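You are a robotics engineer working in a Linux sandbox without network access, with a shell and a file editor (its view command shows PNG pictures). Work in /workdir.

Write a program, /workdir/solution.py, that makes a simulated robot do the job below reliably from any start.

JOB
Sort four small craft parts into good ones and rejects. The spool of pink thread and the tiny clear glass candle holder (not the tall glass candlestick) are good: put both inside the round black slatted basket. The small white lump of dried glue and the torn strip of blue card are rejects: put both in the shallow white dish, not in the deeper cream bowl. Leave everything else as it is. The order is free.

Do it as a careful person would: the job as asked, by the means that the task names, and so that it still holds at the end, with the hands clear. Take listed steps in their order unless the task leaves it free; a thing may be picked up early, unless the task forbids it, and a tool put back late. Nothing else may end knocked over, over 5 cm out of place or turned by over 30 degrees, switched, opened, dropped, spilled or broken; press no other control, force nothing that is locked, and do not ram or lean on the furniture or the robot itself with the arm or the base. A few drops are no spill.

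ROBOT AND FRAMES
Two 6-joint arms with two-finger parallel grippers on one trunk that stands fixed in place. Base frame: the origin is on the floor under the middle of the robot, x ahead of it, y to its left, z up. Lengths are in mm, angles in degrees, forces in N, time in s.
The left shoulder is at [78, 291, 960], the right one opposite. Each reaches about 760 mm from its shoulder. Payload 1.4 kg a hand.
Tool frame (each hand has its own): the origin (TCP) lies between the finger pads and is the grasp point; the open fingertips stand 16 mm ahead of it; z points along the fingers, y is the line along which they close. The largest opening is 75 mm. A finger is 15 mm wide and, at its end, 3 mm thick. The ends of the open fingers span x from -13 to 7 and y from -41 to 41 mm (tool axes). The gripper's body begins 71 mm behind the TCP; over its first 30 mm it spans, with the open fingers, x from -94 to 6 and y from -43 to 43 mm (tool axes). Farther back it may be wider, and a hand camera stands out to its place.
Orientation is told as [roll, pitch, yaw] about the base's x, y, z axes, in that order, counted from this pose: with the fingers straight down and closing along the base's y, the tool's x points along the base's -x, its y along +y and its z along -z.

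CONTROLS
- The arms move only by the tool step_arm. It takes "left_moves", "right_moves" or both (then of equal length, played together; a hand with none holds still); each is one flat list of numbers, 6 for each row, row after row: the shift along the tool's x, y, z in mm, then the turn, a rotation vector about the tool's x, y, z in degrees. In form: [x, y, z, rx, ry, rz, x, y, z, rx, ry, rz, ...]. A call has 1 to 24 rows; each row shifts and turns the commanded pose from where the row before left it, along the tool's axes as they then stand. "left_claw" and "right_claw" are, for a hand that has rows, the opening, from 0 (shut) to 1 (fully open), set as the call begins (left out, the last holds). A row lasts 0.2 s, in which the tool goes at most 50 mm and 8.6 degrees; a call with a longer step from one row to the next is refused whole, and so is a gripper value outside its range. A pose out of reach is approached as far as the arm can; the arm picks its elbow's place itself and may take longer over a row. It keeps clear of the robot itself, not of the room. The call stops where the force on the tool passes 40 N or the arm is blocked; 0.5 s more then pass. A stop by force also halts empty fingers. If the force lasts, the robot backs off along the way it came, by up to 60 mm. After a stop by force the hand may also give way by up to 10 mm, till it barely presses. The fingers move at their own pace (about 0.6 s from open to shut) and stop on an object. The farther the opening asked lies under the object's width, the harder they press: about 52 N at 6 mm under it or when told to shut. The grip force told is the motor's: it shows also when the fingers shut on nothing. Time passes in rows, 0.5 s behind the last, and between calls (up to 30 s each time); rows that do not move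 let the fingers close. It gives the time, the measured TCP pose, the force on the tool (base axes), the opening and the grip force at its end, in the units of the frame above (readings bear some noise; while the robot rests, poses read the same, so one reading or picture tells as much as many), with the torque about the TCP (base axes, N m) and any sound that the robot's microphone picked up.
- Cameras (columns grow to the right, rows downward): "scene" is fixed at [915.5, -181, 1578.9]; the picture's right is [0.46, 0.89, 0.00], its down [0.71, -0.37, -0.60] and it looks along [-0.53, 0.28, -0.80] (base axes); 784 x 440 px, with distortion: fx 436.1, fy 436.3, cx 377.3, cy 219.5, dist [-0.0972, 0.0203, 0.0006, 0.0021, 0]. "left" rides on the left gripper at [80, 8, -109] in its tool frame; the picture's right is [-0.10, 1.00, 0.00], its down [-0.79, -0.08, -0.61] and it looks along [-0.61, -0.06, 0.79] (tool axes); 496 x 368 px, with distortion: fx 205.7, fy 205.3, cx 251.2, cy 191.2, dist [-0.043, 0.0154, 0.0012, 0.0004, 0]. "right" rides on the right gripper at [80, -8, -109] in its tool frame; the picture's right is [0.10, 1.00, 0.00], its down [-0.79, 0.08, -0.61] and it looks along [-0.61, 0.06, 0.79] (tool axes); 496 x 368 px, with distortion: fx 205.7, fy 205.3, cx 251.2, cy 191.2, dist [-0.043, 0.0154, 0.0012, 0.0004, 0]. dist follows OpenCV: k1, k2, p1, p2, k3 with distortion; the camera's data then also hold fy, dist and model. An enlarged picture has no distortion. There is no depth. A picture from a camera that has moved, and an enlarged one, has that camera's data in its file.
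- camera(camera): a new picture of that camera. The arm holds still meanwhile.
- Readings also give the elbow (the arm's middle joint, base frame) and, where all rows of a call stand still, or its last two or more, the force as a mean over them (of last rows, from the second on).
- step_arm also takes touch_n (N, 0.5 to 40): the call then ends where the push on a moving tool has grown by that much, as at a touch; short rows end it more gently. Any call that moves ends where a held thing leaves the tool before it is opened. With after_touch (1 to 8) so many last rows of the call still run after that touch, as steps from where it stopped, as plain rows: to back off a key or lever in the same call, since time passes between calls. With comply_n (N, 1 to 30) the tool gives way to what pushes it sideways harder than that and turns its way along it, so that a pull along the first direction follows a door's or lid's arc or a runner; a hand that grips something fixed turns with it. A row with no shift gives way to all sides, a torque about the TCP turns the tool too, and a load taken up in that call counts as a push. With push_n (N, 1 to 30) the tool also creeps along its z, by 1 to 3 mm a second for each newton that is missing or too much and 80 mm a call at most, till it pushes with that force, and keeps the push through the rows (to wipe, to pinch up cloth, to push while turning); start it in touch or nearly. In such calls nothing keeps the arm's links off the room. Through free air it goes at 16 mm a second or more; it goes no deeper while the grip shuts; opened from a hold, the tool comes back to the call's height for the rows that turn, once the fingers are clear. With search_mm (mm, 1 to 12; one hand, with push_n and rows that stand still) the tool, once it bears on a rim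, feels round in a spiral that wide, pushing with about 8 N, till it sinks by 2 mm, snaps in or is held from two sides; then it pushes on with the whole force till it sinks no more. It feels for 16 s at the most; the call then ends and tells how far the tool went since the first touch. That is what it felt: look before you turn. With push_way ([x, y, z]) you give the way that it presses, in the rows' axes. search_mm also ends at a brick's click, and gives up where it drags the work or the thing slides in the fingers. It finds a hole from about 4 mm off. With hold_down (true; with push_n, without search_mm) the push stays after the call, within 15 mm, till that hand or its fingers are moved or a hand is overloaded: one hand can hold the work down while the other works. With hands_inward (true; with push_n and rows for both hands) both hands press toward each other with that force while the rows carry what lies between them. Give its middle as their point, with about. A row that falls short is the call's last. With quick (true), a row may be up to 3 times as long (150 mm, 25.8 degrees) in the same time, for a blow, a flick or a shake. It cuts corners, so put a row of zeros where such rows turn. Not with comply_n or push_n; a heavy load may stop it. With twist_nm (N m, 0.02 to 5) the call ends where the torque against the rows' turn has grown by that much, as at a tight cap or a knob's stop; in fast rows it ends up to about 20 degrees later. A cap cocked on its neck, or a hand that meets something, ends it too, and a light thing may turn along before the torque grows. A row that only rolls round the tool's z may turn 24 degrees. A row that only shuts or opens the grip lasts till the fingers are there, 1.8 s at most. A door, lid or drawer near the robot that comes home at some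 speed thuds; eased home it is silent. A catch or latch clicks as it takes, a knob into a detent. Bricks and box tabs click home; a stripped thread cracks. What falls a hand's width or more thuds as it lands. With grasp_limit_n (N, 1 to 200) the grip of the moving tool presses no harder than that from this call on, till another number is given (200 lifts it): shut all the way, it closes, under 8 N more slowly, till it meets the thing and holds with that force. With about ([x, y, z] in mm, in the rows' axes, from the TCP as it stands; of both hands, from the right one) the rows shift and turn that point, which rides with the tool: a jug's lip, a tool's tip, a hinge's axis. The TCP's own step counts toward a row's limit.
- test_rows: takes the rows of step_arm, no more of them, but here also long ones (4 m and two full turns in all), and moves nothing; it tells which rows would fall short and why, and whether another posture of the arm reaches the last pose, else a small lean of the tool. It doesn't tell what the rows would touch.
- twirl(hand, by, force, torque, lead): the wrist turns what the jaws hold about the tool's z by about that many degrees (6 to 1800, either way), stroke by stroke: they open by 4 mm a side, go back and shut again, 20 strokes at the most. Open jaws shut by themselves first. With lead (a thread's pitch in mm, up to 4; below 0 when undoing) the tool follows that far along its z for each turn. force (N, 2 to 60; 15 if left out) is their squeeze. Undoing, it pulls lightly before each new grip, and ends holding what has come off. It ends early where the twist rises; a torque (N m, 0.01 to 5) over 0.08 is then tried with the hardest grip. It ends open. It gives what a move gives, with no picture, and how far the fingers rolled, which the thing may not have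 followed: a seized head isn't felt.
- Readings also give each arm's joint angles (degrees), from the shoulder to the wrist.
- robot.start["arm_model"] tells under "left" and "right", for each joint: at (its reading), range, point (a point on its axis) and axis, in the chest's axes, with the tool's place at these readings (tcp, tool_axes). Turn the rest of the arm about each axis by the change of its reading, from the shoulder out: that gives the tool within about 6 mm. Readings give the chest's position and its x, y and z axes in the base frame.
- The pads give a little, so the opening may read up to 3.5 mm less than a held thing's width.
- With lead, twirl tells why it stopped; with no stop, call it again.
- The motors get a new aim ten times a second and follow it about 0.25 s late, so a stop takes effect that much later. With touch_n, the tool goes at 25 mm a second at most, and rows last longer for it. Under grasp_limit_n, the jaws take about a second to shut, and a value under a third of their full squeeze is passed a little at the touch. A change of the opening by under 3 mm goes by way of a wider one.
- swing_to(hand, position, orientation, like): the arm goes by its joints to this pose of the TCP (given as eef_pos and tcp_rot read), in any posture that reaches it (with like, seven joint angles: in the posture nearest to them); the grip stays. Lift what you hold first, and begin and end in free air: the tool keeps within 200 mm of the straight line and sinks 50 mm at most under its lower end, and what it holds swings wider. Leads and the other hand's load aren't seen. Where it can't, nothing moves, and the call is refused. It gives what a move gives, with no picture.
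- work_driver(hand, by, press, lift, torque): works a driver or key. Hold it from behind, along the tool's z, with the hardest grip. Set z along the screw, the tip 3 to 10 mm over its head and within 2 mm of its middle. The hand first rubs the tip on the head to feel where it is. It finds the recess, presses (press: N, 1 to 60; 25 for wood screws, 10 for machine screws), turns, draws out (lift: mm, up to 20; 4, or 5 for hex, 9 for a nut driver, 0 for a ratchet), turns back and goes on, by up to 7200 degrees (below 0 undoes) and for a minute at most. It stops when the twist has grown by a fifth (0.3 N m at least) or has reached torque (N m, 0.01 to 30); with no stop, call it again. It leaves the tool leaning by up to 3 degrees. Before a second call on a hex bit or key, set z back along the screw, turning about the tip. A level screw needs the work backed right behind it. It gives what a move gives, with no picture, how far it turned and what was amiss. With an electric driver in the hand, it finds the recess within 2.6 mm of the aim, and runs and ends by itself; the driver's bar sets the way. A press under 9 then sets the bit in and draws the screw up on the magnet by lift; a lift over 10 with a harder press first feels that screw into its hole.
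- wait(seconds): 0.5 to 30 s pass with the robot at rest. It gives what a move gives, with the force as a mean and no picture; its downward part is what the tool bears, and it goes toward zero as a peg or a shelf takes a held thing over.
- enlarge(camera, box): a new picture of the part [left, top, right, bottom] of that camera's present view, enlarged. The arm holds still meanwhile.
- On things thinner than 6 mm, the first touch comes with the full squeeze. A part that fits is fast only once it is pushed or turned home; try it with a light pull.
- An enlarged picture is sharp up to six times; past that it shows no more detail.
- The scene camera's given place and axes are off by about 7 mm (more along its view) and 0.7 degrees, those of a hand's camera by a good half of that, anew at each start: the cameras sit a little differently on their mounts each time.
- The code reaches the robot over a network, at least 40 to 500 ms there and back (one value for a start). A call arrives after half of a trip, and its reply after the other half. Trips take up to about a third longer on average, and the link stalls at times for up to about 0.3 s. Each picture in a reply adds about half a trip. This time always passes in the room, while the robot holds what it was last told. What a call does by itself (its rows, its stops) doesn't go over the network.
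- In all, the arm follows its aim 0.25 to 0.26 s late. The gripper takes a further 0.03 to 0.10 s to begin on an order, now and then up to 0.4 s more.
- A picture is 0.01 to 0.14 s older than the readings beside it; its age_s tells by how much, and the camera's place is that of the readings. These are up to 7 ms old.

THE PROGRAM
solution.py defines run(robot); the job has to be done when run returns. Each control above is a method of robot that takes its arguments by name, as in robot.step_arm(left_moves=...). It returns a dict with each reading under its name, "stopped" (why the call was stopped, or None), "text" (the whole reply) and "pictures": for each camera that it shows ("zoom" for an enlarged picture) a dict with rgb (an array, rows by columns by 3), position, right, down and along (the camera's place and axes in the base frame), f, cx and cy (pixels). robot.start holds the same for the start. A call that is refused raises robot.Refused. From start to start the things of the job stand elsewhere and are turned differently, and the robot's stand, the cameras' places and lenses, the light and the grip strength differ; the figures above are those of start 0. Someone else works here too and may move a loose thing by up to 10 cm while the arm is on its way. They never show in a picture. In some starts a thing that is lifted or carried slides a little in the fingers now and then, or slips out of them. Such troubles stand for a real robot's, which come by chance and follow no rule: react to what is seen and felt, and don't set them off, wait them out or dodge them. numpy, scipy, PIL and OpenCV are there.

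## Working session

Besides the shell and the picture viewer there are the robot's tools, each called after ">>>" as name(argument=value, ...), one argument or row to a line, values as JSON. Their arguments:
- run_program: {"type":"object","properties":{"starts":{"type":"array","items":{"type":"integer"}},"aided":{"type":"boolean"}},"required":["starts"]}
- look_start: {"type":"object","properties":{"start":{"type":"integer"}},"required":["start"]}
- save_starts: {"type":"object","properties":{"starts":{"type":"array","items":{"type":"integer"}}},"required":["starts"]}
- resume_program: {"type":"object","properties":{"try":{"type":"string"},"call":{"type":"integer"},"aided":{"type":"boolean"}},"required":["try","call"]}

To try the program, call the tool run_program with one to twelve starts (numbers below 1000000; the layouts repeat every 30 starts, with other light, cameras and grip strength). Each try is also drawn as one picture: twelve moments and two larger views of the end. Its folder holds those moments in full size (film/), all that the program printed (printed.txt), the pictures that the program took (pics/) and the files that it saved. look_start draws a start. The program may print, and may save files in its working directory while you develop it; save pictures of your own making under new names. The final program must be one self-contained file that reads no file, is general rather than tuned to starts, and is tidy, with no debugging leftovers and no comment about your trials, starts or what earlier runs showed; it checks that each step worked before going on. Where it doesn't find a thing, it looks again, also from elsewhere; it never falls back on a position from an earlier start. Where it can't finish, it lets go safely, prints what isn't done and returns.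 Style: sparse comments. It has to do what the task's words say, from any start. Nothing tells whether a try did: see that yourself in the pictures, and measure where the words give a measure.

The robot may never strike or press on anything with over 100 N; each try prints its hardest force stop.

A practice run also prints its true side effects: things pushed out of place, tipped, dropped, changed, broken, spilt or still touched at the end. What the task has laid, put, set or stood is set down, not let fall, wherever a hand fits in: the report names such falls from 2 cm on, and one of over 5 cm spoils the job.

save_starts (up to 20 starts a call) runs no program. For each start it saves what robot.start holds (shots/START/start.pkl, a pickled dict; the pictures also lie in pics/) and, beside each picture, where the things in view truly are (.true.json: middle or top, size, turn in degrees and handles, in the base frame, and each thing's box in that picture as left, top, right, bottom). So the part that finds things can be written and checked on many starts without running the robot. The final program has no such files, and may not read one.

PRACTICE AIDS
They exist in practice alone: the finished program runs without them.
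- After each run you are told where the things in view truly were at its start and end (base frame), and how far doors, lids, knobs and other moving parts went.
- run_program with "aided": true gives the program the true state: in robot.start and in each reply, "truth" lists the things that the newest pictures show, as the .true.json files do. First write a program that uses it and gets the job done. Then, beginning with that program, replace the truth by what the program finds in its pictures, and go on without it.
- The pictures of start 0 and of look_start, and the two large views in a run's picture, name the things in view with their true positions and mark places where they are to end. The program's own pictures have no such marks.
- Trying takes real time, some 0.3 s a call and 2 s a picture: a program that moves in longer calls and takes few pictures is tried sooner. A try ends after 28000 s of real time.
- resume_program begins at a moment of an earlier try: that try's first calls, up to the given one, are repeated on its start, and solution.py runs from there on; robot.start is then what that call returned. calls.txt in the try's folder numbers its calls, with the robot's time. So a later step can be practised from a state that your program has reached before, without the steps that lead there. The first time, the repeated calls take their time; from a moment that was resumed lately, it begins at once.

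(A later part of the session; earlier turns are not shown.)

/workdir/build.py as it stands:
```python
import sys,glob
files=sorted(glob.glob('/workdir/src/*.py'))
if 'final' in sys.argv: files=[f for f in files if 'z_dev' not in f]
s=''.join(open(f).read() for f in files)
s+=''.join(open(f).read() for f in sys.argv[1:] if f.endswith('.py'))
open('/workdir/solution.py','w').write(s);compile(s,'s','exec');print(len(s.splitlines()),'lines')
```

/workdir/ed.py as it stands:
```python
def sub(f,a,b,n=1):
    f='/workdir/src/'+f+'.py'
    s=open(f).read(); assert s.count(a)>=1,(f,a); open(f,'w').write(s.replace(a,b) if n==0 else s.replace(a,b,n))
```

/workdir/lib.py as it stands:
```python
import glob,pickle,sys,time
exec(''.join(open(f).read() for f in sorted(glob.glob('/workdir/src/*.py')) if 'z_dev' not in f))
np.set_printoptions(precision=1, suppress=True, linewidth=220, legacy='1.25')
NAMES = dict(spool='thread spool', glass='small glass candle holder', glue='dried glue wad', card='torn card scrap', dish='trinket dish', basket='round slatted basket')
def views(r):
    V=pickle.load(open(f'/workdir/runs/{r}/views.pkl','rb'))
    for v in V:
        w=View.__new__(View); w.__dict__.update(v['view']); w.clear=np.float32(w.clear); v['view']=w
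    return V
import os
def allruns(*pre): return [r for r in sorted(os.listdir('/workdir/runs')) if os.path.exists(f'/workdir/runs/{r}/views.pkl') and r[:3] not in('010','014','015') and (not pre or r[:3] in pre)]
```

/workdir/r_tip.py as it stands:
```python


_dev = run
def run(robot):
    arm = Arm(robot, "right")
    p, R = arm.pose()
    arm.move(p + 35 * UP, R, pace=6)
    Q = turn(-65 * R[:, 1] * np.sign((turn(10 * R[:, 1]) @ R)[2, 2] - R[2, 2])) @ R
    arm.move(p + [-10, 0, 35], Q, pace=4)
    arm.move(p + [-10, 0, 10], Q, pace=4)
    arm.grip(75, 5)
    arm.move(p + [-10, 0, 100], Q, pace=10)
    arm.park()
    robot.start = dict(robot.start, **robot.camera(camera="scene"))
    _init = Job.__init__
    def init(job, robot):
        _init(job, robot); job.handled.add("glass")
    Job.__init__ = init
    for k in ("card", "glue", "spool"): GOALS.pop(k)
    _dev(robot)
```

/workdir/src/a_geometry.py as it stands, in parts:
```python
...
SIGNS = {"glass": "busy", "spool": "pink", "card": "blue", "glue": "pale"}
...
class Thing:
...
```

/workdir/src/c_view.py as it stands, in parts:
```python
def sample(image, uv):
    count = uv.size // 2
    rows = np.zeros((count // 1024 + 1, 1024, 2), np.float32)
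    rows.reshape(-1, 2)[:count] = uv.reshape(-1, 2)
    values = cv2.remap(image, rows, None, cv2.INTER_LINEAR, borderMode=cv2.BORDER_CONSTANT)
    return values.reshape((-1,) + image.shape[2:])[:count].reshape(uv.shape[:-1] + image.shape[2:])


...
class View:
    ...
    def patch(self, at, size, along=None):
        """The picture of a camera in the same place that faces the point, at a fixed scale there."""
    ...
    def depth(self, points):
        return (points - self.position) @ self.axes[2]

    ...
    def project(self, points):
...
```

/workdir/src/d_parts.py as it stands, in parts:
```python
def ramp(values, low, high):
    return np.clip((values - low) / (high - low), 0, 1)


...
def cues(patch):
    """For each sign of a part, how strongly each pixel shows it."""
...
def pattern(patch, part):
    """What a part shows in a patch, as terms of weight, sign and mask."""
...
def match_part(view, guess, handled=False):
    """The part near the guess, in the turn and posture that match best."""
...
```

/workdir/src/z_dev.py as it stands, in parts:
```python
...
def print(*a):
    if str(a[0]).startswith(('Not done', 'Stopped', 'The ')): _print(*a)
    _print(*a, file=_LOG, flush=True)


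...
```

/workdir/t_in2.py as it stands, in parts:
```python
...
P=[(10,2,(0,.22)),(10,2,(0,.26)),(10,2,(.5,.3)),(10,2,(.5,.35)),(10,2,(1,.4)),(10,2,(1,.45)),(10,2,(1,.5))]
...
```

View /workdir/runs/032_start324/film.png

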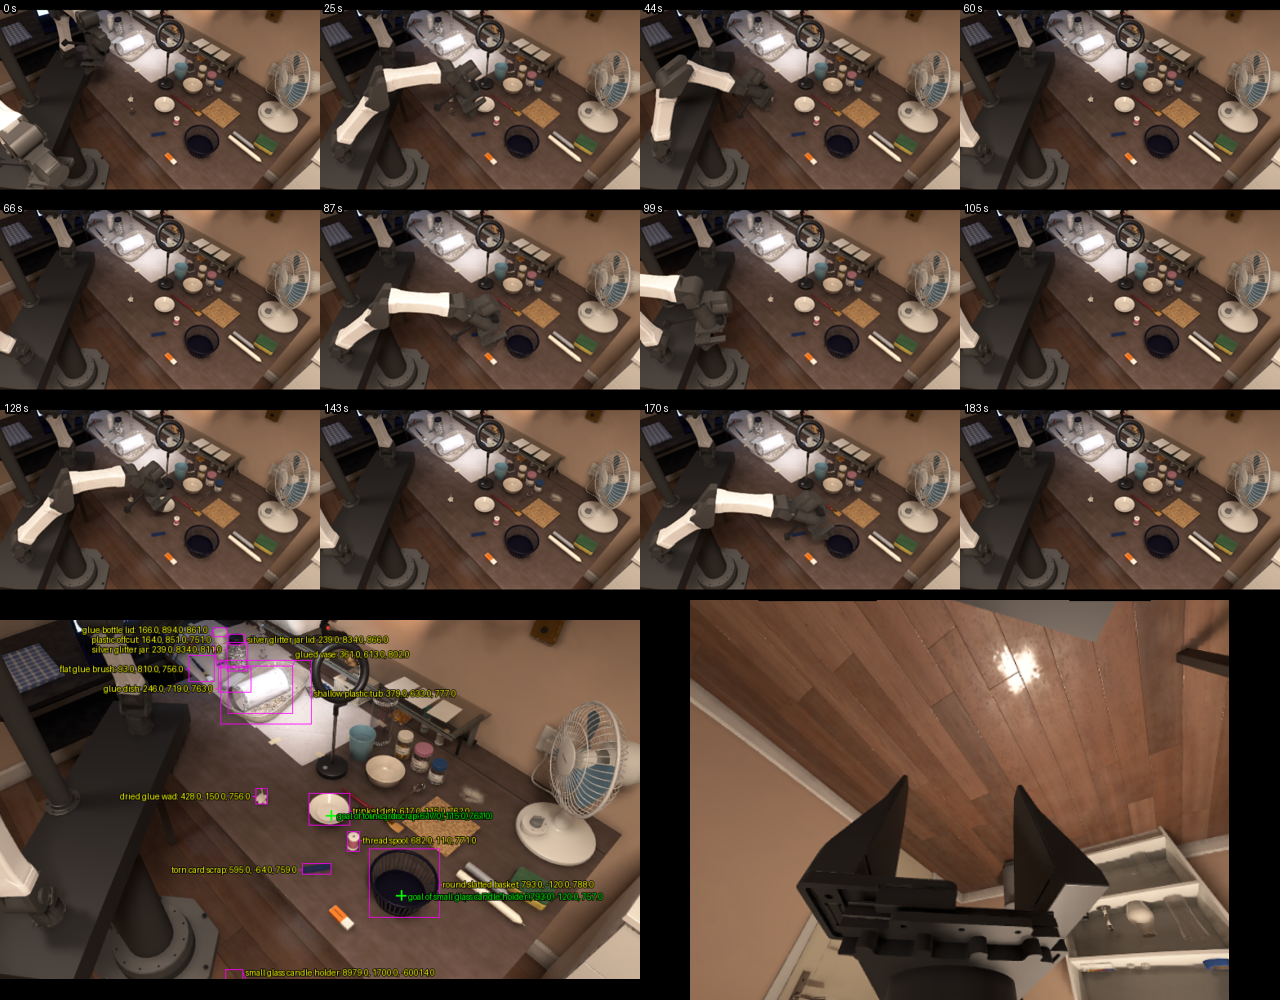

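```bash
cd /workdir && cat > /tmp/e5.py <<'EOF'
import sys; sys.path.insert(0,'/workdir')
from ed import sub
sub('d_parts','''def ramp(values, low, high):
    return np.clip((values - low) / (high - low), 0, 1)


''','')
sub('a_geometry','''def grid(*axes):''','''def ramp(values, low, high):
    return np.clip((values - low) / (high - low), 0, 1)


def grid(*axes):''')
sub('f_job','but no camera shows it there.','but could not be made out there.')
EOF
python3 /tmp/e5.py; grep -n "shallow" src/e_plan.py; sed -i 's/arm.move(p + \[-10, 0, 10\], Q, pace=4)/arm.move(p + [-10, 0, -2], Q, pace=4)/; s/turn(-65 /turn(-70 /' r_tip.py; python3 build.py r_tip.py; grep -n "shut" runs/029_start308/dev.txt | head -1 | cut -c1-100
```

```text
32:    far, shallow = ramp(distance, 590, 680), ramp(distance, 650, 690) * (len(failed) < 3)
34:    height, ahead = (np.interp(shallow, [0, 1], v) for v in GRIP_AT["glue" if part.lying else part.kind])
1390 lines
37:  shut    #19 tips 16.7 cmd [-0.1 -0.3 -4.1] F [-2.1 -0.8  1.3] gap 30.4 14.7 obj(tool) [ 7.7 -2.
```

>>> resume_program(
  try="029_start302",
  call=19,
  aided=true,
)

```text
start 302: the program ran to its end; ended at 121 s after 58 calls; force stops 0; side effects: none; picture: runs/033_start302/film.png
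truly, at the start (base frame, mm): thread spool middle [620.0, 25.0, 771.0], turned -1.0 degrees; round slatted basket middle [737.0, -133.0, 788.0], turned -36.0 degrees; small glass candle holder middle [562.0, -70.0, 764.0], turned 128.0 degrees; dried glue wad middle [374.0, 104.0, 756.0], turned 69.0 degrees; trinket dish middle [512.0, 53.0, 762.0], turned -44.0 degrees; torn card scrap middle [440.0, -98.0, 759.0], turned -23.0 degrees; ring light middle [585.0, 251.0, 955.0], turned -45.0 degrees; ring light key middle [563.0, 239.0, 772.0], slid to -0.0 (shut 0.0, open 2.0); eraser middle [624.0, -231.0, 756.0], turned -45.0 degrees
truly, at the end (base frame, mm): thread spool middle [620.0, 25.0, 771.0], turned -1.0 degrees; round slatted basket middle [737.0, -133.0, 788.0], turned -36.0 degrees; small glass candle holder middle [768.0, -132.0, 768.0], turned 134.0 degrees; dried glue wad middle [374.0, 104.0, 756.0], turned 69.0 degrees; trinket dish middle [512.0, 53.0, 762.0], turned -44.0 degrees; torn card scrap middle [440.0, -98.0, 759.0], turned -23.0 degrees; glue dish middle [211.0, 684.0, 763.0], turned -26.0 degrees; glued vase middle [325.0, 578.0, 802.0], turned -45.0 degrees; silver glitter jar lid middle [203.0, 799.0, 866.0], turned -45.0 degrees; flat glue brush middle [57.0, 774.0, 756.0], turned -53.0 degrees; shallow plastic tub middle [344.0, 598.0, 777.0], turned -28.0 degrees; silver glitter jar middle [203.0, 799.0, 811.0], turned -45.0 degrees; glue bottle lid middle [130.0, 858.0, 861.0], turned 105.0 degrees; plastic offcut middle [129.0, 815.0, 751.0], turned -38.0 degrees; glue bottle middle [130.0, 858.0, 807.0], turned 105.0 degrees; tall glass candlestick middle [296.0, 825.0, 852.0], turned -35.0 degrees
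truly, parts that move: ring light key slides from 0 (shut) to 2 (open) mm: -0 at the start, -0 to -0 on the way, -0 at the end
```

```bash
cd /workdir && grep -E "sight|spot|shut|picked|down|fall|lowered|inside|!" runs/033_start302/dev.txt | cut -c1-180
```

```text
  sight glass 0.84 at [526. -92.] yaw 0 err [-1.1 -1.3]
  sight glass 0.84 at [526. -92.] yaw 0 err [-1.1 -1.3]
  sight glass 0.82 at [526. -92.] yaw 0 err [-1.4 -1.5]
  sight glass 0.85 at [526. -92.] yaw 0 err [-1.1 -1.3]
  sight glass 0.84 at [526. -92.] yaw 0 err [-1.1 -1.3]
  spot glass 0.90 at [527. -91.] yaw 0 err [-1.1 -0.7] (close 0.90)
  spot glass 0.93 at [529. -90.] yaw 0 err [ 0.8 -0.6] (close 0.93)
  down    #24 tips 18.8 cmd [-1.8 -1.  -7.7] F [ 2.8 -0.1  0.7] gap 57.0 0.2 obj(tool) [14.  -0.5 16.1] z 764.0 tilt 0
  shut    #25 tips 16.4 cmd [ 0.4 -0.  -5.2] F [ 1.3 -0.8  0.8] gap 30.1 16.9 obj(tool) [ 9.8  1.4 16.8] z 764.0 tilt 0
  picked  #27 tips 60.1 cmd [1.2 1.2 6.1] F [ 3.7  1.6 -2.6] gap 30.1 16.5 obj(tool) [10.9  2.7 16.9] z 807.0 tilt 1
  fall 13 [20.4 -8.3  8.9 13.5 11.2]
  fall 13 [23.3 -5.9 15.7 14.9 10.7]
  lowered #39 tips 36.1 cmd [ 0.9 -1.3 -1.8] F [-15.7  -2.9   2.4] gap 30.1 16.9 obj(tool) [11.   0.6 13.6] z 785.0 tilt 15
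  inside glass glass 1.00 at [ 755. -146.] yaw 0 err [-4.6 -1.2]
  inside glass glass 1.00 at [ 755. -146.] yaw 0 err [-4.6 -1.2]
```

```bash
cd /workdir && python3 build.py
```

```text
1370 lines
```

>>> run_program(
  starts=[420,421,422,423,424,425,426,427,428,429,442,443],
  aided=true,
)

```text
start 420: the program ran to its end; ended at 282 s after 147 calls; force stops 0; side effects: none; picture: runs/034_start420/film.png
truly, at the start (base frame, mm): thread spool middle [414.0, 54.0, 771.0], turned 78.0 degrees; round slatted basket middle [659.0, 2.0, 788.0], turned -45.0 degrees; small glass candle holder middle [361.0, 30.0, 764.0], turned 104.0 degrees; dried glue wad middle [292.0, 131.0, 756.0], turned -29.0 degrees; trinket dish middle [542.0, 111.0, 762.0], turned -141.0 degrees; torn card scrap middle [452.0, -44.0, 759.0], turned 53.0 degrees; ring light middle [514.0, 321.0, 955.0], turned -45.0 degrees; ring light key middle [493.0, 309.0, 772.0], slid to -0.0 (shut 0.0, open 2.0); eraser middle [553.0, -161.0, 756.0], turned -45.0 degrees; brush water cup middle [596.0, 401.0, 793.0], turned -45.0 degrees; wide glue brush middle [624.0, 175.0, 756.0], turned -41.0 degrees
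truly, at the end (base frame, mm): thread spool middle [655.0, -3.0, 775.0], turned 55.0 degrees; round slatted basket middle [659.0, 2.0, 788.0], turned -45.0 degrees; small glass candle holder middle [696.0, 12.0, 768.0], turned 88.0 degrees; dried glue wad middle [532.0, 103.0, 764.0], turned -70.0 degrees; trinket dish middle [543.0, 111.0, 762.0], turned -141.0 degrees; torn card scrap middle [553.0, 118.0, 773.0], turned -52.0 degrees; glued vase middle [255.0, 648.0, 802.0], turned -45.0 degrees; shallow plastic tub middle [274.0, 668.0, 777.0], turned -28.0 degrees; glue dish middle [141.0, 754.0, 763.0], turned -26.0 degrees; silver glitter jar lid middle [133.0, 870.0, 866.0], turned -45.0 degrees; flat glue brush middle [-13.0, 845.0, 756.0], turned -53.0 degrees; silver glitter jar middle [133.0, 870.0, 811.0], turned -45.0 degrees
truly, parts that move: ring light key slides from 0 (shut) to 2 (open) mm: -0 at the start, -0 to -0 on the way, -0 at the end

start 421: the program ran to its end; ended at 334 s after 180 calls; force stops 0; side effects: none; picture: runs/034_start421/film.png
truly, at the start (base frame, mm): thread spool middle [526.0, -233.0, 771.0], turned 47.0 degrees; round slatted basket middle [695.0, -104.0, 788.0], turned -45.0 degrees; small glass candle holder middle [445.0, -55.0, 764.0], turned -125.0 degrees; dried glue wad middle [429.0, -118.0, 756.0], turned -54.0 degrees; trinket dish middle [567.0, 14.0, 762.0], turned 65.0 degrees; torn card scrap middle [478.0, -166.0, 759.0], turned -8.0 degrees; ring light middle [549.0, 215.0, 955.0], turned -45.0 degrees; glued vase middle [290.0, 542.0, 802.0], turned -45.0 degrees; ring light key middle [528.0, 203.0, 772.0], slid to -0.0 (shut 0.0, open 2.0); shallow plastic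 tub middle [309.0, 562.0, 777.0], turned -28.0 degrees; eraser middle [589.0, -267.0, 756.0], turned -45.0 degrees; brush water cup middle [631.0, 295.0, 793.0], turned -45.0 degrees; slim vase middle [693.0, 375.0, 835.0], turned -45.0 degrees
truly, at the end (base frame, mm): thread spool middle [669.0, -113.0, 775.0], turned 57.0 degrees; round slatted basket middle [695.0, -104.0, 788.0], turned -45.0 degrees; small glass candle holder middle [722.0, -92.0, 768.0], turned -144.0 degrees; dried glue wad middle [429.0, -118.0, 756.0], turned -54.0 degrees; trinket dish middle [567.0, 14.0, 762.0], turned 65.0 degrees; torn card scrap middle [574.0, 8.0, 771.0], turned 38.0 degrees; glued vase middle [290.0, 542.0, 802.0], turned -45.0 degrees; shallow plastic tub middle [309.0, 562.0, 777.0], turned -28.0 degrees
truly, parts that move: ring light key slides from 0 (shut) to 2 (open) mm: -0 at the start, -0 to -0 on the way, -0 at the end
Not done: the glue is not in the dish.

start 422: the program ran to its end; ended at 325 s after 198 calls; force stops 1, the hardest at 40 N; side effects: none; picture: runs/034_start422/film.png
truly, at the start (base frame, mm): thread spool middle [620.0, 25.0, 771.0], turned -1.0 degrees; round slatted basket middle [737.0, -133.0, 788.0], turned -36.0 degrees; small glass candle holder middle [562.0, -70.0, 764.0], turned 128.0 degrees; dried glue wad middle [374.0, 104.0, 756.0], turned 69.0 degrees; trinket dish middle [512.0, 52.0, 762.0], turned -44.0 degrees; torn card scrap middle [440.0, -98.0, 759.0], turned -23.0 degrees; ring light middle [585.0, 251.0, 955.0], turned -45.0 degrees
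truly, at the end (base frame, mm): thread spool middle [751.0, -154.0, 768.0], turned 75.0 degrees; round slatted basket middle [737.0, -133.0, 788.0], turned -36.0 degrees; small glass candle holder middle [763.0, -116.0, 768.0], turned 114.0 degrees; dried glue wad middle [500.0, 62.0, 764.0], turned 122.0 degrees; trinket dish middle [512.0, 52.0, 762.0], turned -44.0 degrees; torn card scrap middle [517.0, 46.0, 770.0], turned 45.0 degrees; glue dish middle [211.0, 684.0, 763.0], turned -26.0 degrees; glued vase middle [325.0, 578.0, 802.0], turned -45.0 degrees; silver glitter jar lid middle [204.0, 799.0, 866.0], turned -45.0 degrees; flat glue brush middle [57.0, 774.0, 756.0], turned -53.0 degrees; shallow plastic tub middle [344.0, 598.0, 777.0], turned -28.0 degrees; silver glitter jar middle [204.0, 799.0, 811.0], turned -45.0 degrees; glue bottle lid middle [131.0, 858.0, 861.0], turned 105.0 degrees; glue bottle middle [131.0, 858.0, 807.0], turned 105.0 degrees; tall glass candlestick middle [296.0, 825.0, 852.0], turned -35.0 degrees
truly, parts that move: ring light key slides from 0 (shut) to 2 (open) mm: -0 at the start, -0 to -0 on the way, -0 at the end

start 423: the program ran to its end; ended at 256 s after 150 calls; force stops 0; side effects: none; picture: runs/034_start423/film.png
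truly, at the start (base frame, mm): thread spool middle [532.0, -126.0, 771.0], turned -67.0 degrees; round slatted basket middle [684.0, -102.0, 788.0], turned -44.0 degrees; small glass candle holder middle [558.0, -33.0, 764.0], turned -120.0 degrees; dried glue wad middle [380.0, -35.0, 756.0], turned -145.0 degrees; trinket dish middle [476.0, 131.0, 762.0], turned 138.0 degrees; torn card scrap middle [489.0, -40.0, 759.0], turned 146.0 degrees; ring light middle [549.0, 286.0, 955.0], turned -45.0 degrees; ring light key middle [528.0, 274.0, 772.0], slid to -0.0 (shut 0.0, open 2.0); eraser middle [589.0, -196.0, 756.0], turned -45.0 degrees
truly, at the end (base frame, mm): thread spool middle [662.0, -115.0, 775.0], turned -61.0 degrees; round slatted basket middle [684.0, -103.0, 788.0], turned -44.0 degrees; small glass candle holder middle [698.0, -86.0, 768.0], turned -129.0 degrees; dried glue wad middle [462.0, 117.0, 769.0], turned -74.0 degrees; trinket dish middle [476.0, 131.0, 762.0], turned 138.0 degrees; torn card scrap middle [477.0, 133.0, 769.0], turned 146.0 degrees; glued vase middle [290.0, 613.0, 802.0], turned -45.0 degrees; glue dish middle [176.0, 719.0, 763.0], turned -26.0 degrees; shallow plastic tub middle [309.0, 633.0, 777.0], turned -28.0 degrees; silver glitter jar lid middle [168.0, 834.0, 866.0], turned -45.0 degrees; flat glue brush middle [22.0, 810.0, 756.0], turned -53.0 degrees; silver glitter jar middle [168.0, 834.0, 811.0], turned -45.0 degrees; glue bottle lid middle [95.0, 894.0, 861.0], turned 105.0 degrees; plastic offcut middle [93.0, 851.0, 751.0], turned -38.0 degrees
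truly, parts that move: ring light key slides from 0 (shut) to 2 (open) mm: -0 at the start, -0 to -0 on the way, -0 at the end

start 424: the program ran to its end; ended at 343 s after 193 calls; force stops 0; side effects: none; picture: runs/034_start424/film.png
truly, at the start (base frame, mm): thread spool middle [371.0, -30.0, 771.0], turned 83.0 degrees; round slatted basket middle [624.0, -33.0, 788.0], turned -45.0 degrees; small glass candle holder middle [395.0, -80.0, 764.0], turned 160.0 degrees; dried glue wad middle [382.0, 52.0, 756.0], turned -34.0 degrees; trinket dish middle [475.0, 115.0, 762.0], turned -45.0 degrees; torn card scrap middle [503.0, -112.0, 759.0], turned 42.0 degrees; ring light middle [479.0, 286.0, 955.0], turned -45.0 degrees; eraser middle [518.0, -196.0, 756.0], turned -45.0 degrees; ring light key middle [457.0, 274.0, 772.0], slid to -0.0 (shut 0.0, open 2.0); wide glue brush middle [589.0, 139.0, 756.0], turned -41.0 degrees
truly, at the end (base frame, mm): thread spool middle [607.0, -38.0, 775.0], turned 54.0 degrees; round slatted basket middle [624.0, -34.0, 788.0], turned -45.0 degrees; small glass candle holder middle [647.0, -42.0, 768.0], turned 97.0 degrees; dried glue wad middle [497.0, 108.0, 766.0], turned 36.0 degrees; trinket dish middle [475.0, 114.0, 762.0], turned -46.0 degrees; torn card scrap middle [472.0, 121.0, 771.0], turned 44.0 degrees; glued vase middle [219.0, 613.0, 802.0], turned -45.0 degrees; shallow plastic tub middle [238.0, 633.0, 777.0], turned -28.0 degrees; glue dish middle [105.0, 719.0, 763.0], turned -26.0 degrees; silver glitter jar lid middle [97.0, 834.0, 866.0], turned -45.0 degrees; silver glitter jar middle [97.0, 834.0, 811.0], turned -45.0 degrees; flat glue brush middle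 [-49.0, 810.0, 756.0], turned -53.0 degrees; glue bottle lid middle [24.0, 894.0, 861.0], turned 105.0 degrees; tall glass candlestick middle [190.0, 861.0, 852.0], turned -35.0 degrees; print key middle [295.0, 868.0, 1007.0], slid to -0.0 (shut 0.0, open 2.0); glue bottle middle [24.0, 894.0, 807.0], turned 105.0 degrees
truly, parts that move: ring light key slides from 0 (shut) to 2 (open) mm: -0 at the start, -0 to -0 on the way, -0 at the end; print key slides from 0 (shut) to 2 (open) mm: -0 at the start, -0 to -0 on the way, -0 at the end

start 425: the program ran to its end; ended at 301 s after 154 calls; force stops 0; side effects: none; picture: runs/034_start425/film.png
truly, at the start (base frame, mm): thread spool middle [400.0, -74.0, 771.0], turned -156.0 degrees; round slatted basket middle [653.0, -133.0, 788.0], turned 54.0 degrees; small glass candle holder middle [533.0, 24.0, 764.0], turned 17.0 degrees; dried glue wad middle [282.0, -15.0, 756.0], turned -125.0 degrees; trinket dish middle [395.0, 101.0, 762.0], turned 149.0 degrees; torn card scrap middle [467.0, -153.0, 759.0], turned -171.0 degrees; ring light middle [514.0, 251.0, 955.0], turned -45.0 degrees; eraser middle [553.0, -231.0, 756.0], turned -45.0 degrees; ring light key middle [493.0, 238.0, 772.0], slid to -0.0 (shut 0.0, open 2.0)
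truly, at the end (base frame, mm): thread spool middle [638.0, -140.0, 775.0], turned -174.0 degrees; round slatted basket middle [653.0, -133.0, 788.0], turned 54.0 degrees; small glass candle holder middle [686.0, -140.0, 768.0], turned 8.0 degrees; dried glue wad middle [406.0, 91.0, 765.0], turned -170.0 degrees; trinket dish middle [395.0, 101.0, 762.0], turned 149.0 degrees; torn card scrap middle [390.0, 105.0, 769.0], turned -125.0 degrees; glued vase middle [254.0, 578.0, 802.0], turned -45.0 degrees; glue dish middle [140.0, 684.0, 763.0], turned -26.0 degrees; shallow plastic tub middle [273.0, 598.0, 777.0], turned -28.0 degrees; silver glitter jar lid middle [133.0, 799.0, 866.0], turned -45.0 degrees; silver glitter jar middle [133.0, 799.0, 811.0], turned -45.0 degrees; flat glue brush middle [-14.0, 774.0, 756.0], turned -53.0 degrees; glue bottle lid middle [60.0, 858.0, 861.0], turned 105.0 degrees; plastic offcut middle [58.0, 815.0, 751.0], turned -38.0 degrees; tall glass candlestick middle [225.0, 825.0, 852.0], turned -35.0 degrees; glue bottle middle [60.0, 858.0, 807.0], turned 105.0 degrees
truly, parts that move: ring light key slides from 0 (shut) to 2 (open) mm: -0 at the start, -0 to -0 on the way, -0 at the end

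start 426: the program ran to its end; ended at 324 s after 144 calls; force stops 0; side effects: none; picture: runs/034_start426/film.png
truly, at the start (base frame, mm): thread spool middle [525.0, -106.0, 771.0], turned -164.0 degrees; round slatted basket middle [624.0, -34.0, 788.0], turned -45.0 degrees; small glass candle holder middle [445.0, -115.0, 764.0], turned -129.0 degrees; dried glue wad middle [279.0, 65.0, 756.0], turned -47.0 degrees; trinket dish middle [480.0, 66.0, 762.0], turned 129.0 degrees; torn card scrap middle [383.0, -44.0, 759.0], turned -26.0 degrees; ring light middle [479.0, 286.0, 955.0], turned -45.0 degrees; ring light key middle [457.0, 274.0, 772.0], slid to -0.0 (shut 0.0, open 2.0); wide glue brush middle [589.0, 139.0, 756.0], turned -41.0 degrees; eraser middle [518.0, -196.0, 756.0], turned -45.0 degrees
truly, at the end (base frame, mm): thread spool middle [609.0, -46.0, 775.0], turned -152.0 degrees; round slatted basket middle [624.0, -34.0, 788.0], turned -45.0 degrees; small glass candle holder middle [633.0, -14.0, 768.0], turned -128.0 degrees; dried glue wad middle [488.0, 74.0, 764.0], turned -12.0 degrees; trinket dish middle [480.0, 66.0, 762.0], turned 129.0 degrees; torn card scrap middle [465.0, 49.0, 770.0], turned -2.0 degrees; glued vase middle [219.0, 613.0, 802.0], turned -45.0 degrees; shallow plastic tub middle [238.0, 633.0, 777.0], turned -28.0 degrees; glue dish middle [105.0, 719.0, 763.0], turned -26.0 degrees; silver glitter jar lid middle [98.0, 834.0, 866.0], turned -45.0 degrees; silver glitter jar middle [98.0, 834.0, 811.0], turned -45.0 degrees; flat glue brush middle [-49.0, 810.0, 756.0], turned -53.0 degrees; glue bottle lid middle [25.0, 894.0, 861.0], turned 105.0 degrees; tall glass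 candlestick middle [190.0, 861.0, 852.0], turned -35.0 degrees; plastic offcut middle [23.0, 851.0, 751.0], turned -38.0 degrees; glue bottle middle [25.0, 894.0, 807.0], turned 105.0 degrees
truly, parts that move: ring light key slides from 0 (shut) to 2 (open) mm: -0 at the start, -0 to -0 on the way, -0 at the end

start 427: the program ran to its end; ended at 317 s after 153 calls; force stops 0; side effects: none; picture: runs/034_start427/film.png
truly, at the start (base frame, mm): thread spool middle [414.0, -74.0, 771.0], turned -111.0 degrees; round slatted basket middle [624.0, -34.0, 788.0], turned -45.0 degrees; small glass candle holder middle [470.0, -45.0, 764.0], turned 99.0 degrees; dried glue wad middle [319.0, 119.0, 756.0], turned 76.0 degrees; trinket dish middle [491.0, 102.0, 762.0], turned 143.0 degrees; torn card scrap middle [370.0, 36.0, 759.0], turned 30.0 degrees; ring light middle [479.0, 286.0, 955.0], turned -45.0 degrees; ring light key middle [457.0, 274.0, 772.0], slid to -0.0 (shut 0.0, open 2.0); wide glue brush middle [589.0, 139.0, 756.0], turned -41.0 degrees; brush water cup middle [561.0, 366.0, 793.0], turned -45.0 degrees; bead bowl middle [629.0, 262.0, 773.0], turned -45.0 degrees; eraser middle [518.0, -196.0, 756.0], turned -45.0 degrees
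truly, at the end (base frame, mm): thread spool middle [611.0, -48.0, 775.0], turned -113.0 degrees; round slatted basket middle [624.0, -34.0, 788.0], turned -45.0 degrees; small glass candle holder middle [639.0, -17.0, 768.0], turned 92.0 degrees; dried glue wad middle [481.0, 87.0, 764.0], turned 110.0 degrees; trinket dish middle [491.0, 101.0, 762.0], turned 141.0 degrees; torn card scrap middle [501.0, 105.0, 772.0], turned -48.0 degrees; glued vase middle [219.0, 613.0, 802.0], turned -45.0 degrees; shallow plastic tub middle [238.0, 633.0, 777.0], turned -28.0 degrees; glue dish middle [105.0, 719.0, 763.0], turned -26.0 degrees; silver glitter jar lid middle [98.0, 834.0, 866.0], turned -45.0 degrees; silver glitter jar middle [98.0, 834.0, 811.0], turned -45.0 degrees; flat glue brush middle [-49.0, 810.0, 756.0], turned -53.0 degrees; tall glass candlestick middle [190.0, 861.0, 852.0], turned -35.0 degrees; glue bottle lid middle [25.0, 894.0, 861.0], turned 105.0 degrees; plastic offcut middle [23.0, 851.0, 751.0], turned -38.0 degrees; tripod clamp jaw middle [396.0, 794.0, 1029.0], slid to -0.3 (shut -2.0, open 20.0)
truly, parts that move: ring light key slides from 0 (shut) to 2 (open) mm: -0 at the start, -0 to -0 on the way, -0 at the end; tripod clamp jaw slides from -2 (shut) to 20 (open) mm: -0.3 at the start, -0.3 to -0.3 on the way, -0.3 at the end; tripod head turns from 0 (shut) to 25 (open) degrees: 0.2 at the start, 0.2 to 0.2 on the way, 0.2 at the end

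start 428: the program ran to its end; ended at 266 s after 146 calls; force stops 0; side effects: none; picture: runs/034_start428/film.png
truly, at the start (base frame, mm): thread spool middle [583.0, -173.0, 771.0], turned -31.0 degrees; round slatted basket middle [762.0, -179.0, 788.0], turned 132.0 degrees; small glass candle holder middle [438.0, -46.0, 764.0], turned 10.0 degrees; dried glue wad middle [319.0, 77.0, 756.0], turned -89.0 degrees; trinket dish middle [593.0, 58.0, 762.0], turned 112.0 degrees; torn card scrap middle [547.0, -101.0, 759.0], turned -137.0 degrees; ring light middle [585.0, 251.0, 955.0], turned -45.0 degrees; eraser middle [624.0, -231.0, 756.0], turned -45.0 degrees
truly, at the end (base frame, mm): thread spool middle [776.0, -162.0, 768.0], turned -53.0 degrees; round slatted basket middle [761.0, -179.0, 788.0], turned 133.0 degrees; small glass candle holder middle [798.0, -185.0, 768.0], turned -20.0 degrees; dried glue wad middle [576.0, 67.0, 764.0], turned -60.0 degrees; trinket dish middle [593.0, 58.0, 762.0], turned 112.0 degrees; torn card scrap middle [599.0, 54.0, 771.0], turned -137.0 degrees; glue dish middle [211.0, 684.0, 763.0], turned -26.0 degrees; glued vase middle [325.0, 578.0, 802.0], turned -45.0 degrees; silver glitter jar lid middle [203.0, 799.0, 866.0], turned -45.0 degrees; shallow plastic tub middle [344.0, 598.0, 777.0], turned -28.0 degrees; silver glitter jar middle [203.0, 799.0, 811.0], turned -45.0 degrees; glue bottle lid middle [130.0, 858.0, 861.0], turned 105.0 degrees; glue bottle middle [130.0, 858.0, 807.0], turned 105.0 degrees; tall glass candlestick middle [296.0, 825.0, 852.0], turned -35.0 degrees
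truly, parts that move: ring light key slides from 0 (shut) to 2 (open) mm: -0 at the start, -0 to -0 on the way, -0 at the end

start 429: the program ran to its end; ended at 251 s after 145 calls; force stops 0; side effects: small glass candle holder was let fall 2 cm into its place; picture: runs/034_start429/film.png
truly, at the start (base frame, mm): thread spool middle [496.0, -24.0, 771.0], turned -40.0 degrees; round slatted basket middle [730.0, -69.0, 788.0], turned -45.0 degrees; small glass candle holder middle [442.0, 33.0, 764.0], turned 62.0 degrees; dried glue wad middle [396.0, -45.0, 756.0], turned 81.0 degrees; trinket dish middle [582.0, 80.0, 762.0], turned -45.0 degrees; torn card scrap middle [489.0, -123.0, 759.0], turned -125.0 degrees; ring light middle [585.0, 251.0, 955.0], turned -45.0 degrees; eraser middle [624.0, -231.0, 756.0], turned -45.0 degrees; ring light key middle [563.0, 239.0, 772.0], slid to -0.0 (shut 0.0, open 2.0)
truly, at the end (base frame, mm): thread spool middle [741.0, -66.0, 779.0], turned -58.0 degrees; round slatted basket middle [730.0, -69.0, 788.0], turned -45.0 degrees; small glass candle holder middle [770.0, -68.0, 768.0], turned 50.0 degrees; dried glue wad middle [570.0, 66.0, 766.0], turned 112.0 degrees; trinket dish middle [582.0, 80.0, 762.0], turned -45.0 degrees; torn card scrap middle [588.0, 84.0, 770.0], turned 141.0 degrees; glue dish middle [211.0, 684.0, 763.0], turned -26.0 degrees; glued vase middle [325.0, 578.0, 802.0], turned -45.0 degrees; silver glitter jar lid middle [203.0, 799.0, 866.0], turned -45.0 degrees; flat glue brush middle [57.0, 774.0, 756.0], turned -53.0 degrees; shallow plastic tub middle [344.0, 598.0, 777.0], turned -28.0 degrees; silver glitter jar middle [203.0, 799.0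, 811.0], turned -45.0 degrees; glue bottle lid middle [130.0, 858.0, 861.0], turned 105.0 degrees; glue bottle middle [130.0, 858.0, 807.0], turned 105.0 degrees; tall glass candlestick middle [296.0, 825.0, 852.0], turned -35.0 degrees
truly, parts that move: ring light key slides from 0 (shut) to 2 (open) mm: -0 at the start, -0 to -0 on the way, -0 at the end

start 442: the program ran to its end; ended at 274 s after 147 calls; force stops 0; side effects: thread spool was let fall 3 cm into its place; small glass candle holder was let fall 4 cm into its place; picture: runs/034_start442/film.png
truly, at the start (base frame, mm): thread spool middle [641.0, 18.0, 771.0], turned 64.0 degrees; round slatted basket middle [765.0, -34.0, 788.0], turned -45.0 degrees; small glass candle holder middle [651.0, -110.0, 764.0], turned 67.0 degrees; dried glue wad middle [392.0, 60.0, 756.0], turned -11.0 degrees; trinket dish middle [545.0, 69.0, 762.0], turned -31.0 degrees; torn card scrap middle [514.0, -33.0, 759.0], turned -54.0 degrees; ring light middle [620.0, 286.0, 955.0], turned -45.0 degrees
truly, at the end (base frame, mm): thread spool middle [797.0, -56.0, 768.0], turned 152.0 degrees; round slatted basket middle [765.0, -34.0, 788.0], turned -45.0 degrees; small glass candle holder middle [762.0, -22.0, 768.0], turned 58.0 degrees; dried glue wad middle [534.0, 52.0, 768.0], turned -81.0 degrees; trinket dish middle [545.0, 69.0, 762.0], turned -31.0 degrees; torn card scrap middle [547.0, 71.0, 767.0], turned -45.0 degrees; shallow plastic tub middle [380.0, 633.0, 777.0], turned -28.0 degrees
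truly, parts that move: ring light key slides from 0 (shut) to 2 (open) mm: -0 at the start, -0 to -0 on the way, -0 at the end

start 443: the program ran to its end; ended at 408 s after 232 calls; force stops 0; side effects: none; picture: runs/034_start443/film.png
truly, at the start (base frame, mm): thread spool middle [618.0, -113.0, 771.0], turned 47.0 degrees; round slatted basket middle [730.0, -69.0, 788.0], turned -45.0 degrees; small glass candle holder middle [601.0, -31.0, 764.0], turned -23.0 degrees; dried glue wad middle [350.0, 32.0, 756.0], turned 104.0 degrees; trinket dish middle [582.0, 80.0, 762.0], turned -45.0 degrees; torn card scrap middle [488.0, -92.0, 759.0], turned 104.0 degrees; ring light middle [585.0, 251.0, 955.0], turned -45.0 degrees; ring light key middle [563.0, 239.0, 772.0], slid to -0.0 (shut 0.0, open 2.0); eraser middle [624.0, -231.0, 756.0], turned -45.0 degrees
truly, at the end (base frame, mm): thread spool middle [754.0, -67.0, 775.0], turned 59.0 degrees; round slatted basket middle [724.0, -67.0, 788.0], turned -45.0 degrees; small glass candle holder middle [715.0, -63.0, 768.0], turned -32.0 degrees; dried glue wad middle [568.0, 86.0, 766.0], turned 112.0 degrees; trinket dish middle [580.0, 78.0, 762.0], turned -45.0 degrees; torn card scrap middle [582.0, 76.0, 769.0], turned -145.0 degrees; glued vase middle [325.0, 578.0, 802.0], turned -45.0 degrees; glue dish middle [211.0, 684.0, 763.0], turned -26.0 degrees; shallow plastic tub middle [344.0, 598.0, 777.0], turned -28.0 degrees; silver glitter jar lid middle [203.0, 799.0, 866.0], turned -45.0 degrees; flat glue brush middle [57.0, 774.0, 756.0], turned -53.0 degrees; silver glitter jar middle [203.0, 799.0, 811.0], turned -45.0 degrees; glue bottle lid middle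 [130.0, 858.0, 861.0], turned 105.0 degrees; glue bottle middle [130.0, 858.0, 807.0], turned 105.0 degrees; tall glass candlestick middle [296.0, 825.0, 852.0], turned -35.0 degrees
truly, parts that move: ring light key slides from 0 (shut) to 2 (open) mm: -0 at the start, -0 to -0 on the way, -0 at the end
```

```bash
cd /workdir; python3 brief.py 034 | cut -c1-330; grep -n -A14 "PICK glue" runs/034_start421/dev.txt | head -50 | cut -c1-200; grep -n "sight glue" runs/034_start421/dev.txt | head
```

```text
034_start420 
   GLASS s0.88(-3,-1) s0.94(-6,-3) g31.3 f2 f2 mv:glass(2,0,-4)#34 
   SPOOL s0.84(-3,-1) s0.71(-4,-2) g27.0 f4 f3 
   CARD s0.89(0,0) s0.86(0,0) L1.1 g17.0 f8 f7 nudge#100 nudge#103 
   GLUE s0.99(0,1) s0.99(0,1) L3.1 g36.5 f8 f8 mv:wad(6,7,-7)#135 nudge#136
034_start421 ! follow #13 hand ['basket 1.56 at [688. -90.] yaw 0 err [0.1 0.6]', 'dish 0.98 at [560.  27.] yaw 0 err [-0.1 -0.6]'] over 
   GLASS s0.81(0,1) s0.81(-3,-1) g31.0 f1 f1 mv:glass(3,-1,-5)#41 
   SPOOL s0.80(0,-3) s0.73(3,-5) g26.2 f0 f0 
   CARD s0.82(-1,0) s0.80(0,0) L-0.4 g17.0 f10 f10 STOP#104left !heldup#104 gap9.0 !notlowered STOP#105left !putback#105 gap0.3 survey over over over over over survey over over over over over survey over over over over over Not done: the glue is not in the dish.
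034_start422 
   GLASS s0.94(0,0) s0.96(0,-1) g29.6 f12 f11 mv:glass(6,2,-13)#32 
   SPOOL s0.88(0,-5) s0.76(1,0) g27.0 f9 f8 mv:spool(27,-14,-18)#67 
   CARD s0.88(-1,1) mv:card(-38,62,0)#79 mv:card(-10,16,0)#80 mv:card(-5,7,0)#81 s0.72(10,-16) s0.89(-1,1) s0.89(-1,1) s0.87(0,1) L2.2 STOP#97topped in row 3 (right hand): the force on the tool passed its limit at 40 N L2.0 g16.9 f6 STOP#105left !putback#106 gap0.0 ! not inside card none survey 
   CARD s0.69(-2,1) s0.45(-16,7) s0.91(-1,2) s0.71(-2,0) s0.57(-3,-1) L1.0 g17.2 f8 f8 mv:card(-8,6,-8)#154 
   GLUE s0.76(-1,2) s0.54(-1,5) L2.8 g35.6 f19 f19 mv:wad(7,0,-19)#186
034_start423 
   GLASS s0.93(0,0) s0.81(2,0) g29.7 f1 f0 
   SPOOL s0.83(0,-2) s0.75(0,0) g26.2 f2 f1 nudge#73 
   CARD s0.82(0,0) s0.78(-1,0) L0.8 g17.1 f10 f9 mv:card(3,8,-8)#105 
   GLUE s1.11(3,0) s1.00(4,0) L-2.7 g36.4 f19 f20 mv:wad(3,3,-11)#138 mv:card(4,6,0)#138
034_start424 
   GLASS s0.79(-3,0) s0.77(-3,2) mv:glass(4,-1,0)#22 g29.3 f1 f1 mv:glass(2,1,-5)#37 
   SPOOL s0.86(-1,2) s0.77(-2,2) g26.4 f0 f0 nudge#73 
   CARD s0.86(0,1) s0.80(0,3) L3.3 g16.5 f8 STOP#95left !putback#96 gap0.0 ! not inside card none survey 
   CARD s0.89(1,0) s0.76(1,-1) L2.0 g17.1 f8 f8 STOP#134left !heldup#134 gap15.7 !notlowered f9 f9 mv:card(6,-6,-15)#147 
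   GLUE s1.02(0,0) s1.02(-1,-1) L3.1 g36.5 f7 f7 nudge#179 nudge#180 mv:wad(-3,2,-3)#181 nudge#181
034_start425 
   GLASS mv:glass(58,12,0)#10 mv:glass(20,4,0)#11 s0.75(-14,-3) s0.86(-1,-2) s0.82(-2,-7) g31.1 f0 f0 
   SPOOL s0.87(-1,0) s0.80(-1,-1) g26.0 f0 f0 
   CARD s0.88(4,-2) s0.86(2,-2) L-0.4 mv:card(1,-5,0)#87 g17.0 f8 f8 
   GLUE s0.79(-5,0) s0.83(-4,0) L-1.3 !eased#126 gap47.7 L-1.3 g34.0 f13 f12 nudge#140 nudge#141 mv:wad(-4,6,-6)#142 nudge#142 mv:card(-2,1,-5)#142
034_start426 
   GLASS s0.81(-1,0) s0.77(-3,-1) g30.8 f1 f1 
   SPOOL s0.86(0,0) s0.76(0,-2) g26.1 f0 f0 
   CARD s0.83(0,1) s0.81(0,1) L-0.3 !eased#93 gap23.8 L0.0 g17.6 f9 STOP#98left !putback#99 gap0.0 
   GLUE s1.05(0,1) s1.10(0,1) L-0.5 g36.4 f9 f9 mv:wad(-1,-5,-9)#132
034_start427 
   GLASS s0.82(-1,3) s0.78(1,4) g29.7 f2 f2 
   SPOOL s0.83(-4,2) s0.78(-5,3) g26.0 f0 f0 
   CARD s0.80(0,0) s0.76(-1,1) L1.1 g17.2 f6 f6 
   GLUE s0.87(0,0) s0.64(-3,1) L2.5 !eased#126 gap48.3 L2.5 g36.1 f5 f5 mv:wad(0,-1,-4)#141 nudge#142
034_start428 
   GLASS s1.05(-1,7) s1.05(-5,5) g29.7 f27 f26 nudge#33 mv:glass(6,1,-19)#33 
   SPOOL s0.77(-2,1) s0.73(-2,1) g27.0 f18 f16 mv:spool(26,24,-27)#65 
   CARD s0.87(0,1) s0.79(-1,3) L2.4 L2.3 g16.7 f13 f14 mv:card(-2,5,-7)#102 
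   GLUE s1.05(-3,1) s0.84(-6,2) L0.8 g36.5 f21 f21 mv:wad(5,0,-19)#134
034_start429 
   GLASS s0.98(-3,0) s0.88(-7,0) g31.0 f25 f25 mv:glass(8,3,-24)#33 
   SPOOL s0.88(-2,1) s0.76(-2,0) g26.9 f13 f12 mv:spool(19,11,-10)#65 
   CARD s0.87(0,0) s0.74(-1,-1) L0.4 L-0.5 g17.2 f10 f9 
   GLUE s0.78(2,-2) s0.66(4,-1) L2.3 mv:wad(3,-3,0)#122 g35.8 f18 f18 mv:wad(4,8,-16)#133 mv:card(9,11,-1)#133
034_start442 
   GLASS s0.94(-1,1) s0.89(-6,0) g31.1 f38 f36 mv:glass(15,7,-38)#35 
   SPOOL s0.87(0,0) s0.79(-1,0) g27.0 f34 f34 mv:spool(56,1,-47)#69 
   CARD s0.84(0,0) s0.73(0,-1) L0.1 g15.9 f10 f9 mv:card(7,7,-6)#102 
   GLUE s0.97(-1,-1) s1.08(-1,0) L1.5 g36.6 f11 f11 mv:wad(5,3,-11)#135 mv:card(3,3,-2)#135
034_start443 
   GLASS s0.84(0,1) s0.86(0,0) g30.8 f23 f23 mv:basket(-6,2,0)#32 mv:glass(3,1,-17)#35 
   SPOOL s0.79(0,-2) s0.61(-16,-12) s0.62(-18,-9) s0.55(-31,-18) !failed#63 gap74.8 ! not inside spool none survey 
   SPOOL s0.75(0,-2) s0.66(4,0) g26.9 f2 f2 mv:spool(9,4,-3)#100 
   CARD s0.80(4,-3) s0.76(8,-7) L-7.7 L-7.0 mv:card(7,3,0)#128 STOP#130left !failed#134 gap74.5 ! not inside card none survey 
   CARD s0.83(5,0) s0.83(5,1) L-4.2 L-4.3 g17.2 f13 f11 nudge#179 mv:card(-2,0,-6)#181 
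   GLUE s0.95(-1,0) s1.01(-2,1) L-3.2 L-2.5 g35.6 f20 f17 mv:wad(11,25,-16)#220
```

```bash
cd /workdir && cat > t_miss.py <<'EOF'
from lib import *
r,kind=sys.argv[1:3];tiles=[]
for v in views(r):
    w=v['view'];t=v['truth'].get(NAMES[kind])
    if not t or v['call']>int(sys.argv[3]) : continue
    c=t['centre']+v['offset'];uv=w.project(c)
    if w.depth(c)<20 or (uv<10).any() or (uv>w.size-10).any() or sample(w.clear,uv[None])[0]<1: continue
    p=match_part(w,Thing(kind,c));P=w.patch(c,110);S=cues(P)
    terms=[round(float(wt*(S[s]*m).sum()/max(m.sum(),150)),2) for wt,s,m in pattern(P,p)]
    print(v['call'],v['tag'],'px/mm %.1f'%(w.f[0]/w.depth(c)),'score %.2f'%p.score,(p.at-c)[:2],terms)
    tiles.append(np.vstack([P.rgb]+[np.uint8(255*np.dstack([S[k]]*3)) for k in (SIGNS[kind],'thin','vivid')]))
cv2.imwrite('o.png',np.hstack(tiles[:9])[...,::-1])
EOF
python3 t_miss.py 034_start421 glue 135
```

```text
2 sight px/mm 1.7 score 0.62 [ 1.8 -1.1] [0.38, -0.03, 0.51, -0.22, -0.0]
4 sight px/mm 1.7 score 0.62 [ 1.8 -1.1] [0.38, -0.03, 0.5, -0.24, -0.0]
17 hand px/mm 1.9 score 0.79 [ 3.  -0.2] [0.57, -0.13, 0.42, -0.09, -0.0]
18 close px/mm 4.7 score 0.74 [2.7 0.4] [0.51, -0.14, 0.48, -0.13, -0.0]
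21 hand px/mm 2.1 score 0.96 [ 1.2 -0.3] [0.65, -0.12, 0.47, -0.06, -0.0]
22 close px/mm 5.4 score 0.67 [ 1.2 -0.3] [0.42, -0.15, 0.54, -0.16, -0.0]
84 hand px/mm 1.4 score 0.94 [ 2.3 -1.8] [0.69, -0.14, 0.45, -0.07, -0.0]
85 close px/mm 3.9 score 0.59 [ 0.9 -2.6] [0.48, -0.16, 0.43, -0.16, -0.0]
88 hand px/mm 1.6 score 1.00 [ 1.7 -2.4] [0.7, -0.08, 0.46, -0.06, -0.0]
89 close px/mm 4.2 score 0.75 [ 3.2 -1.5] [0.6, -0.21, 0.48, -0.13, -0.0]
115 sight px/mm 1.7 score 0.61 [ 2.5 -1.2] [0.36, -0.02, 0.5, -0.23, -0.0]
117 sight px/mm 1.7 score 0.59 [ 3.3 -0.5] [0.35, -0.03, 0.5, -0.23, -0.0]
```

View /workdir/o.png

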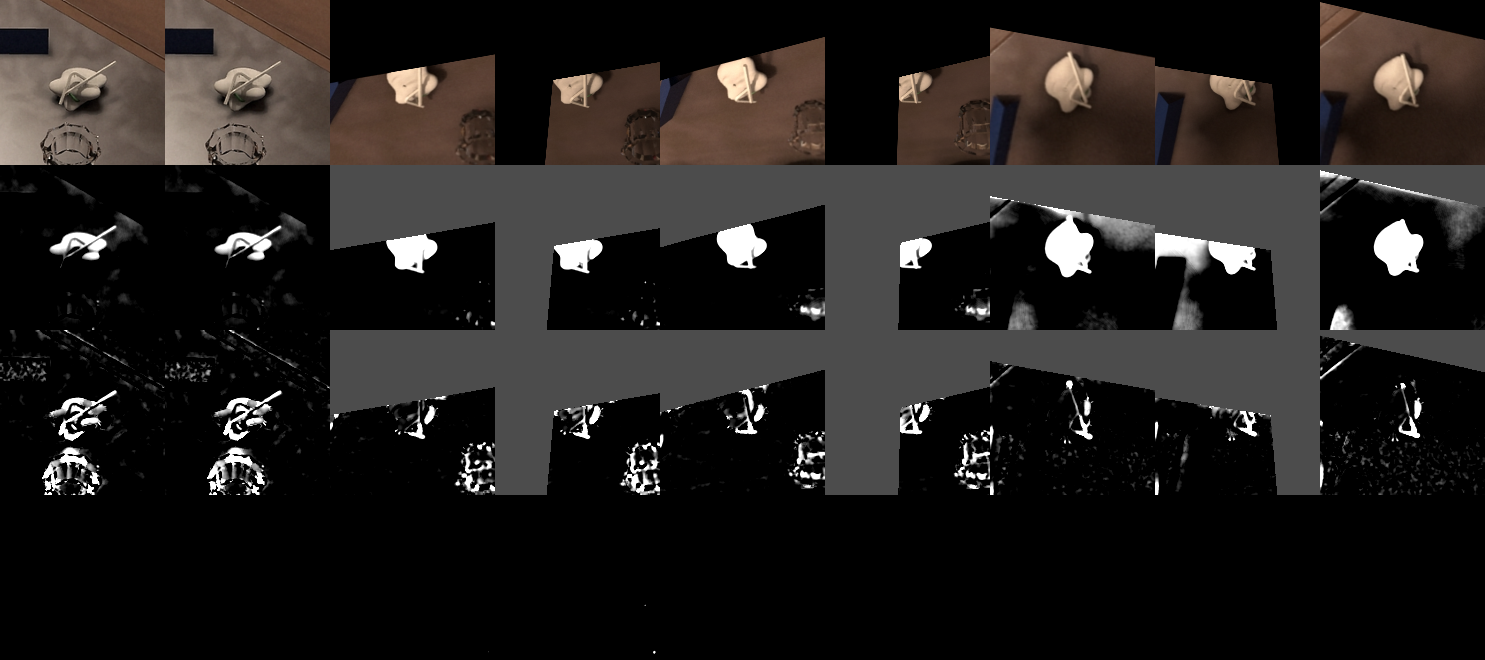

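```bash
cd /workdir && cp o.png o1.png && python3 - <<'EOF'
from lib import *
V=[v for v in views('034_start421') if 112<v['call']<136]
print([(v['call'],v['tag']) for v in V])
ims=[]
for v in V:
    w=v['view'];c=v['truth'][NAMES['glue']]['centre']+v['offset'];im=w.rgb.copy();u=w.project(c)
    cv2.circle(im,tuple(int(x) for x in np.clip(u,-999,999)),25,(255,255,0),1);im=cv2.resize(im,(400,int(400*im.shape[0]/im.shape[1])));ims.append(np.pad(im,((0,300-im.shape[0]),(0,0),(0,0))))
while len(ims)%4: ims.append(0*ims[0])
cv2.imwrite('o2.png',np.vstack([np.hstack(ims[i:i+4]) for i in range(0,len(ims),4)])[...,::-1])
EOF
```

```text
[(113, 'inside'), (115, 'sight'), (116, 'sight'), (117, 'sight'), (118, 'sight'), (121, 'hand'), (123, 'hand'), (125, 'hand'), (127, 'hand'), (129, 'hand'), (134, 'inside'), (135, 'inside')]
```

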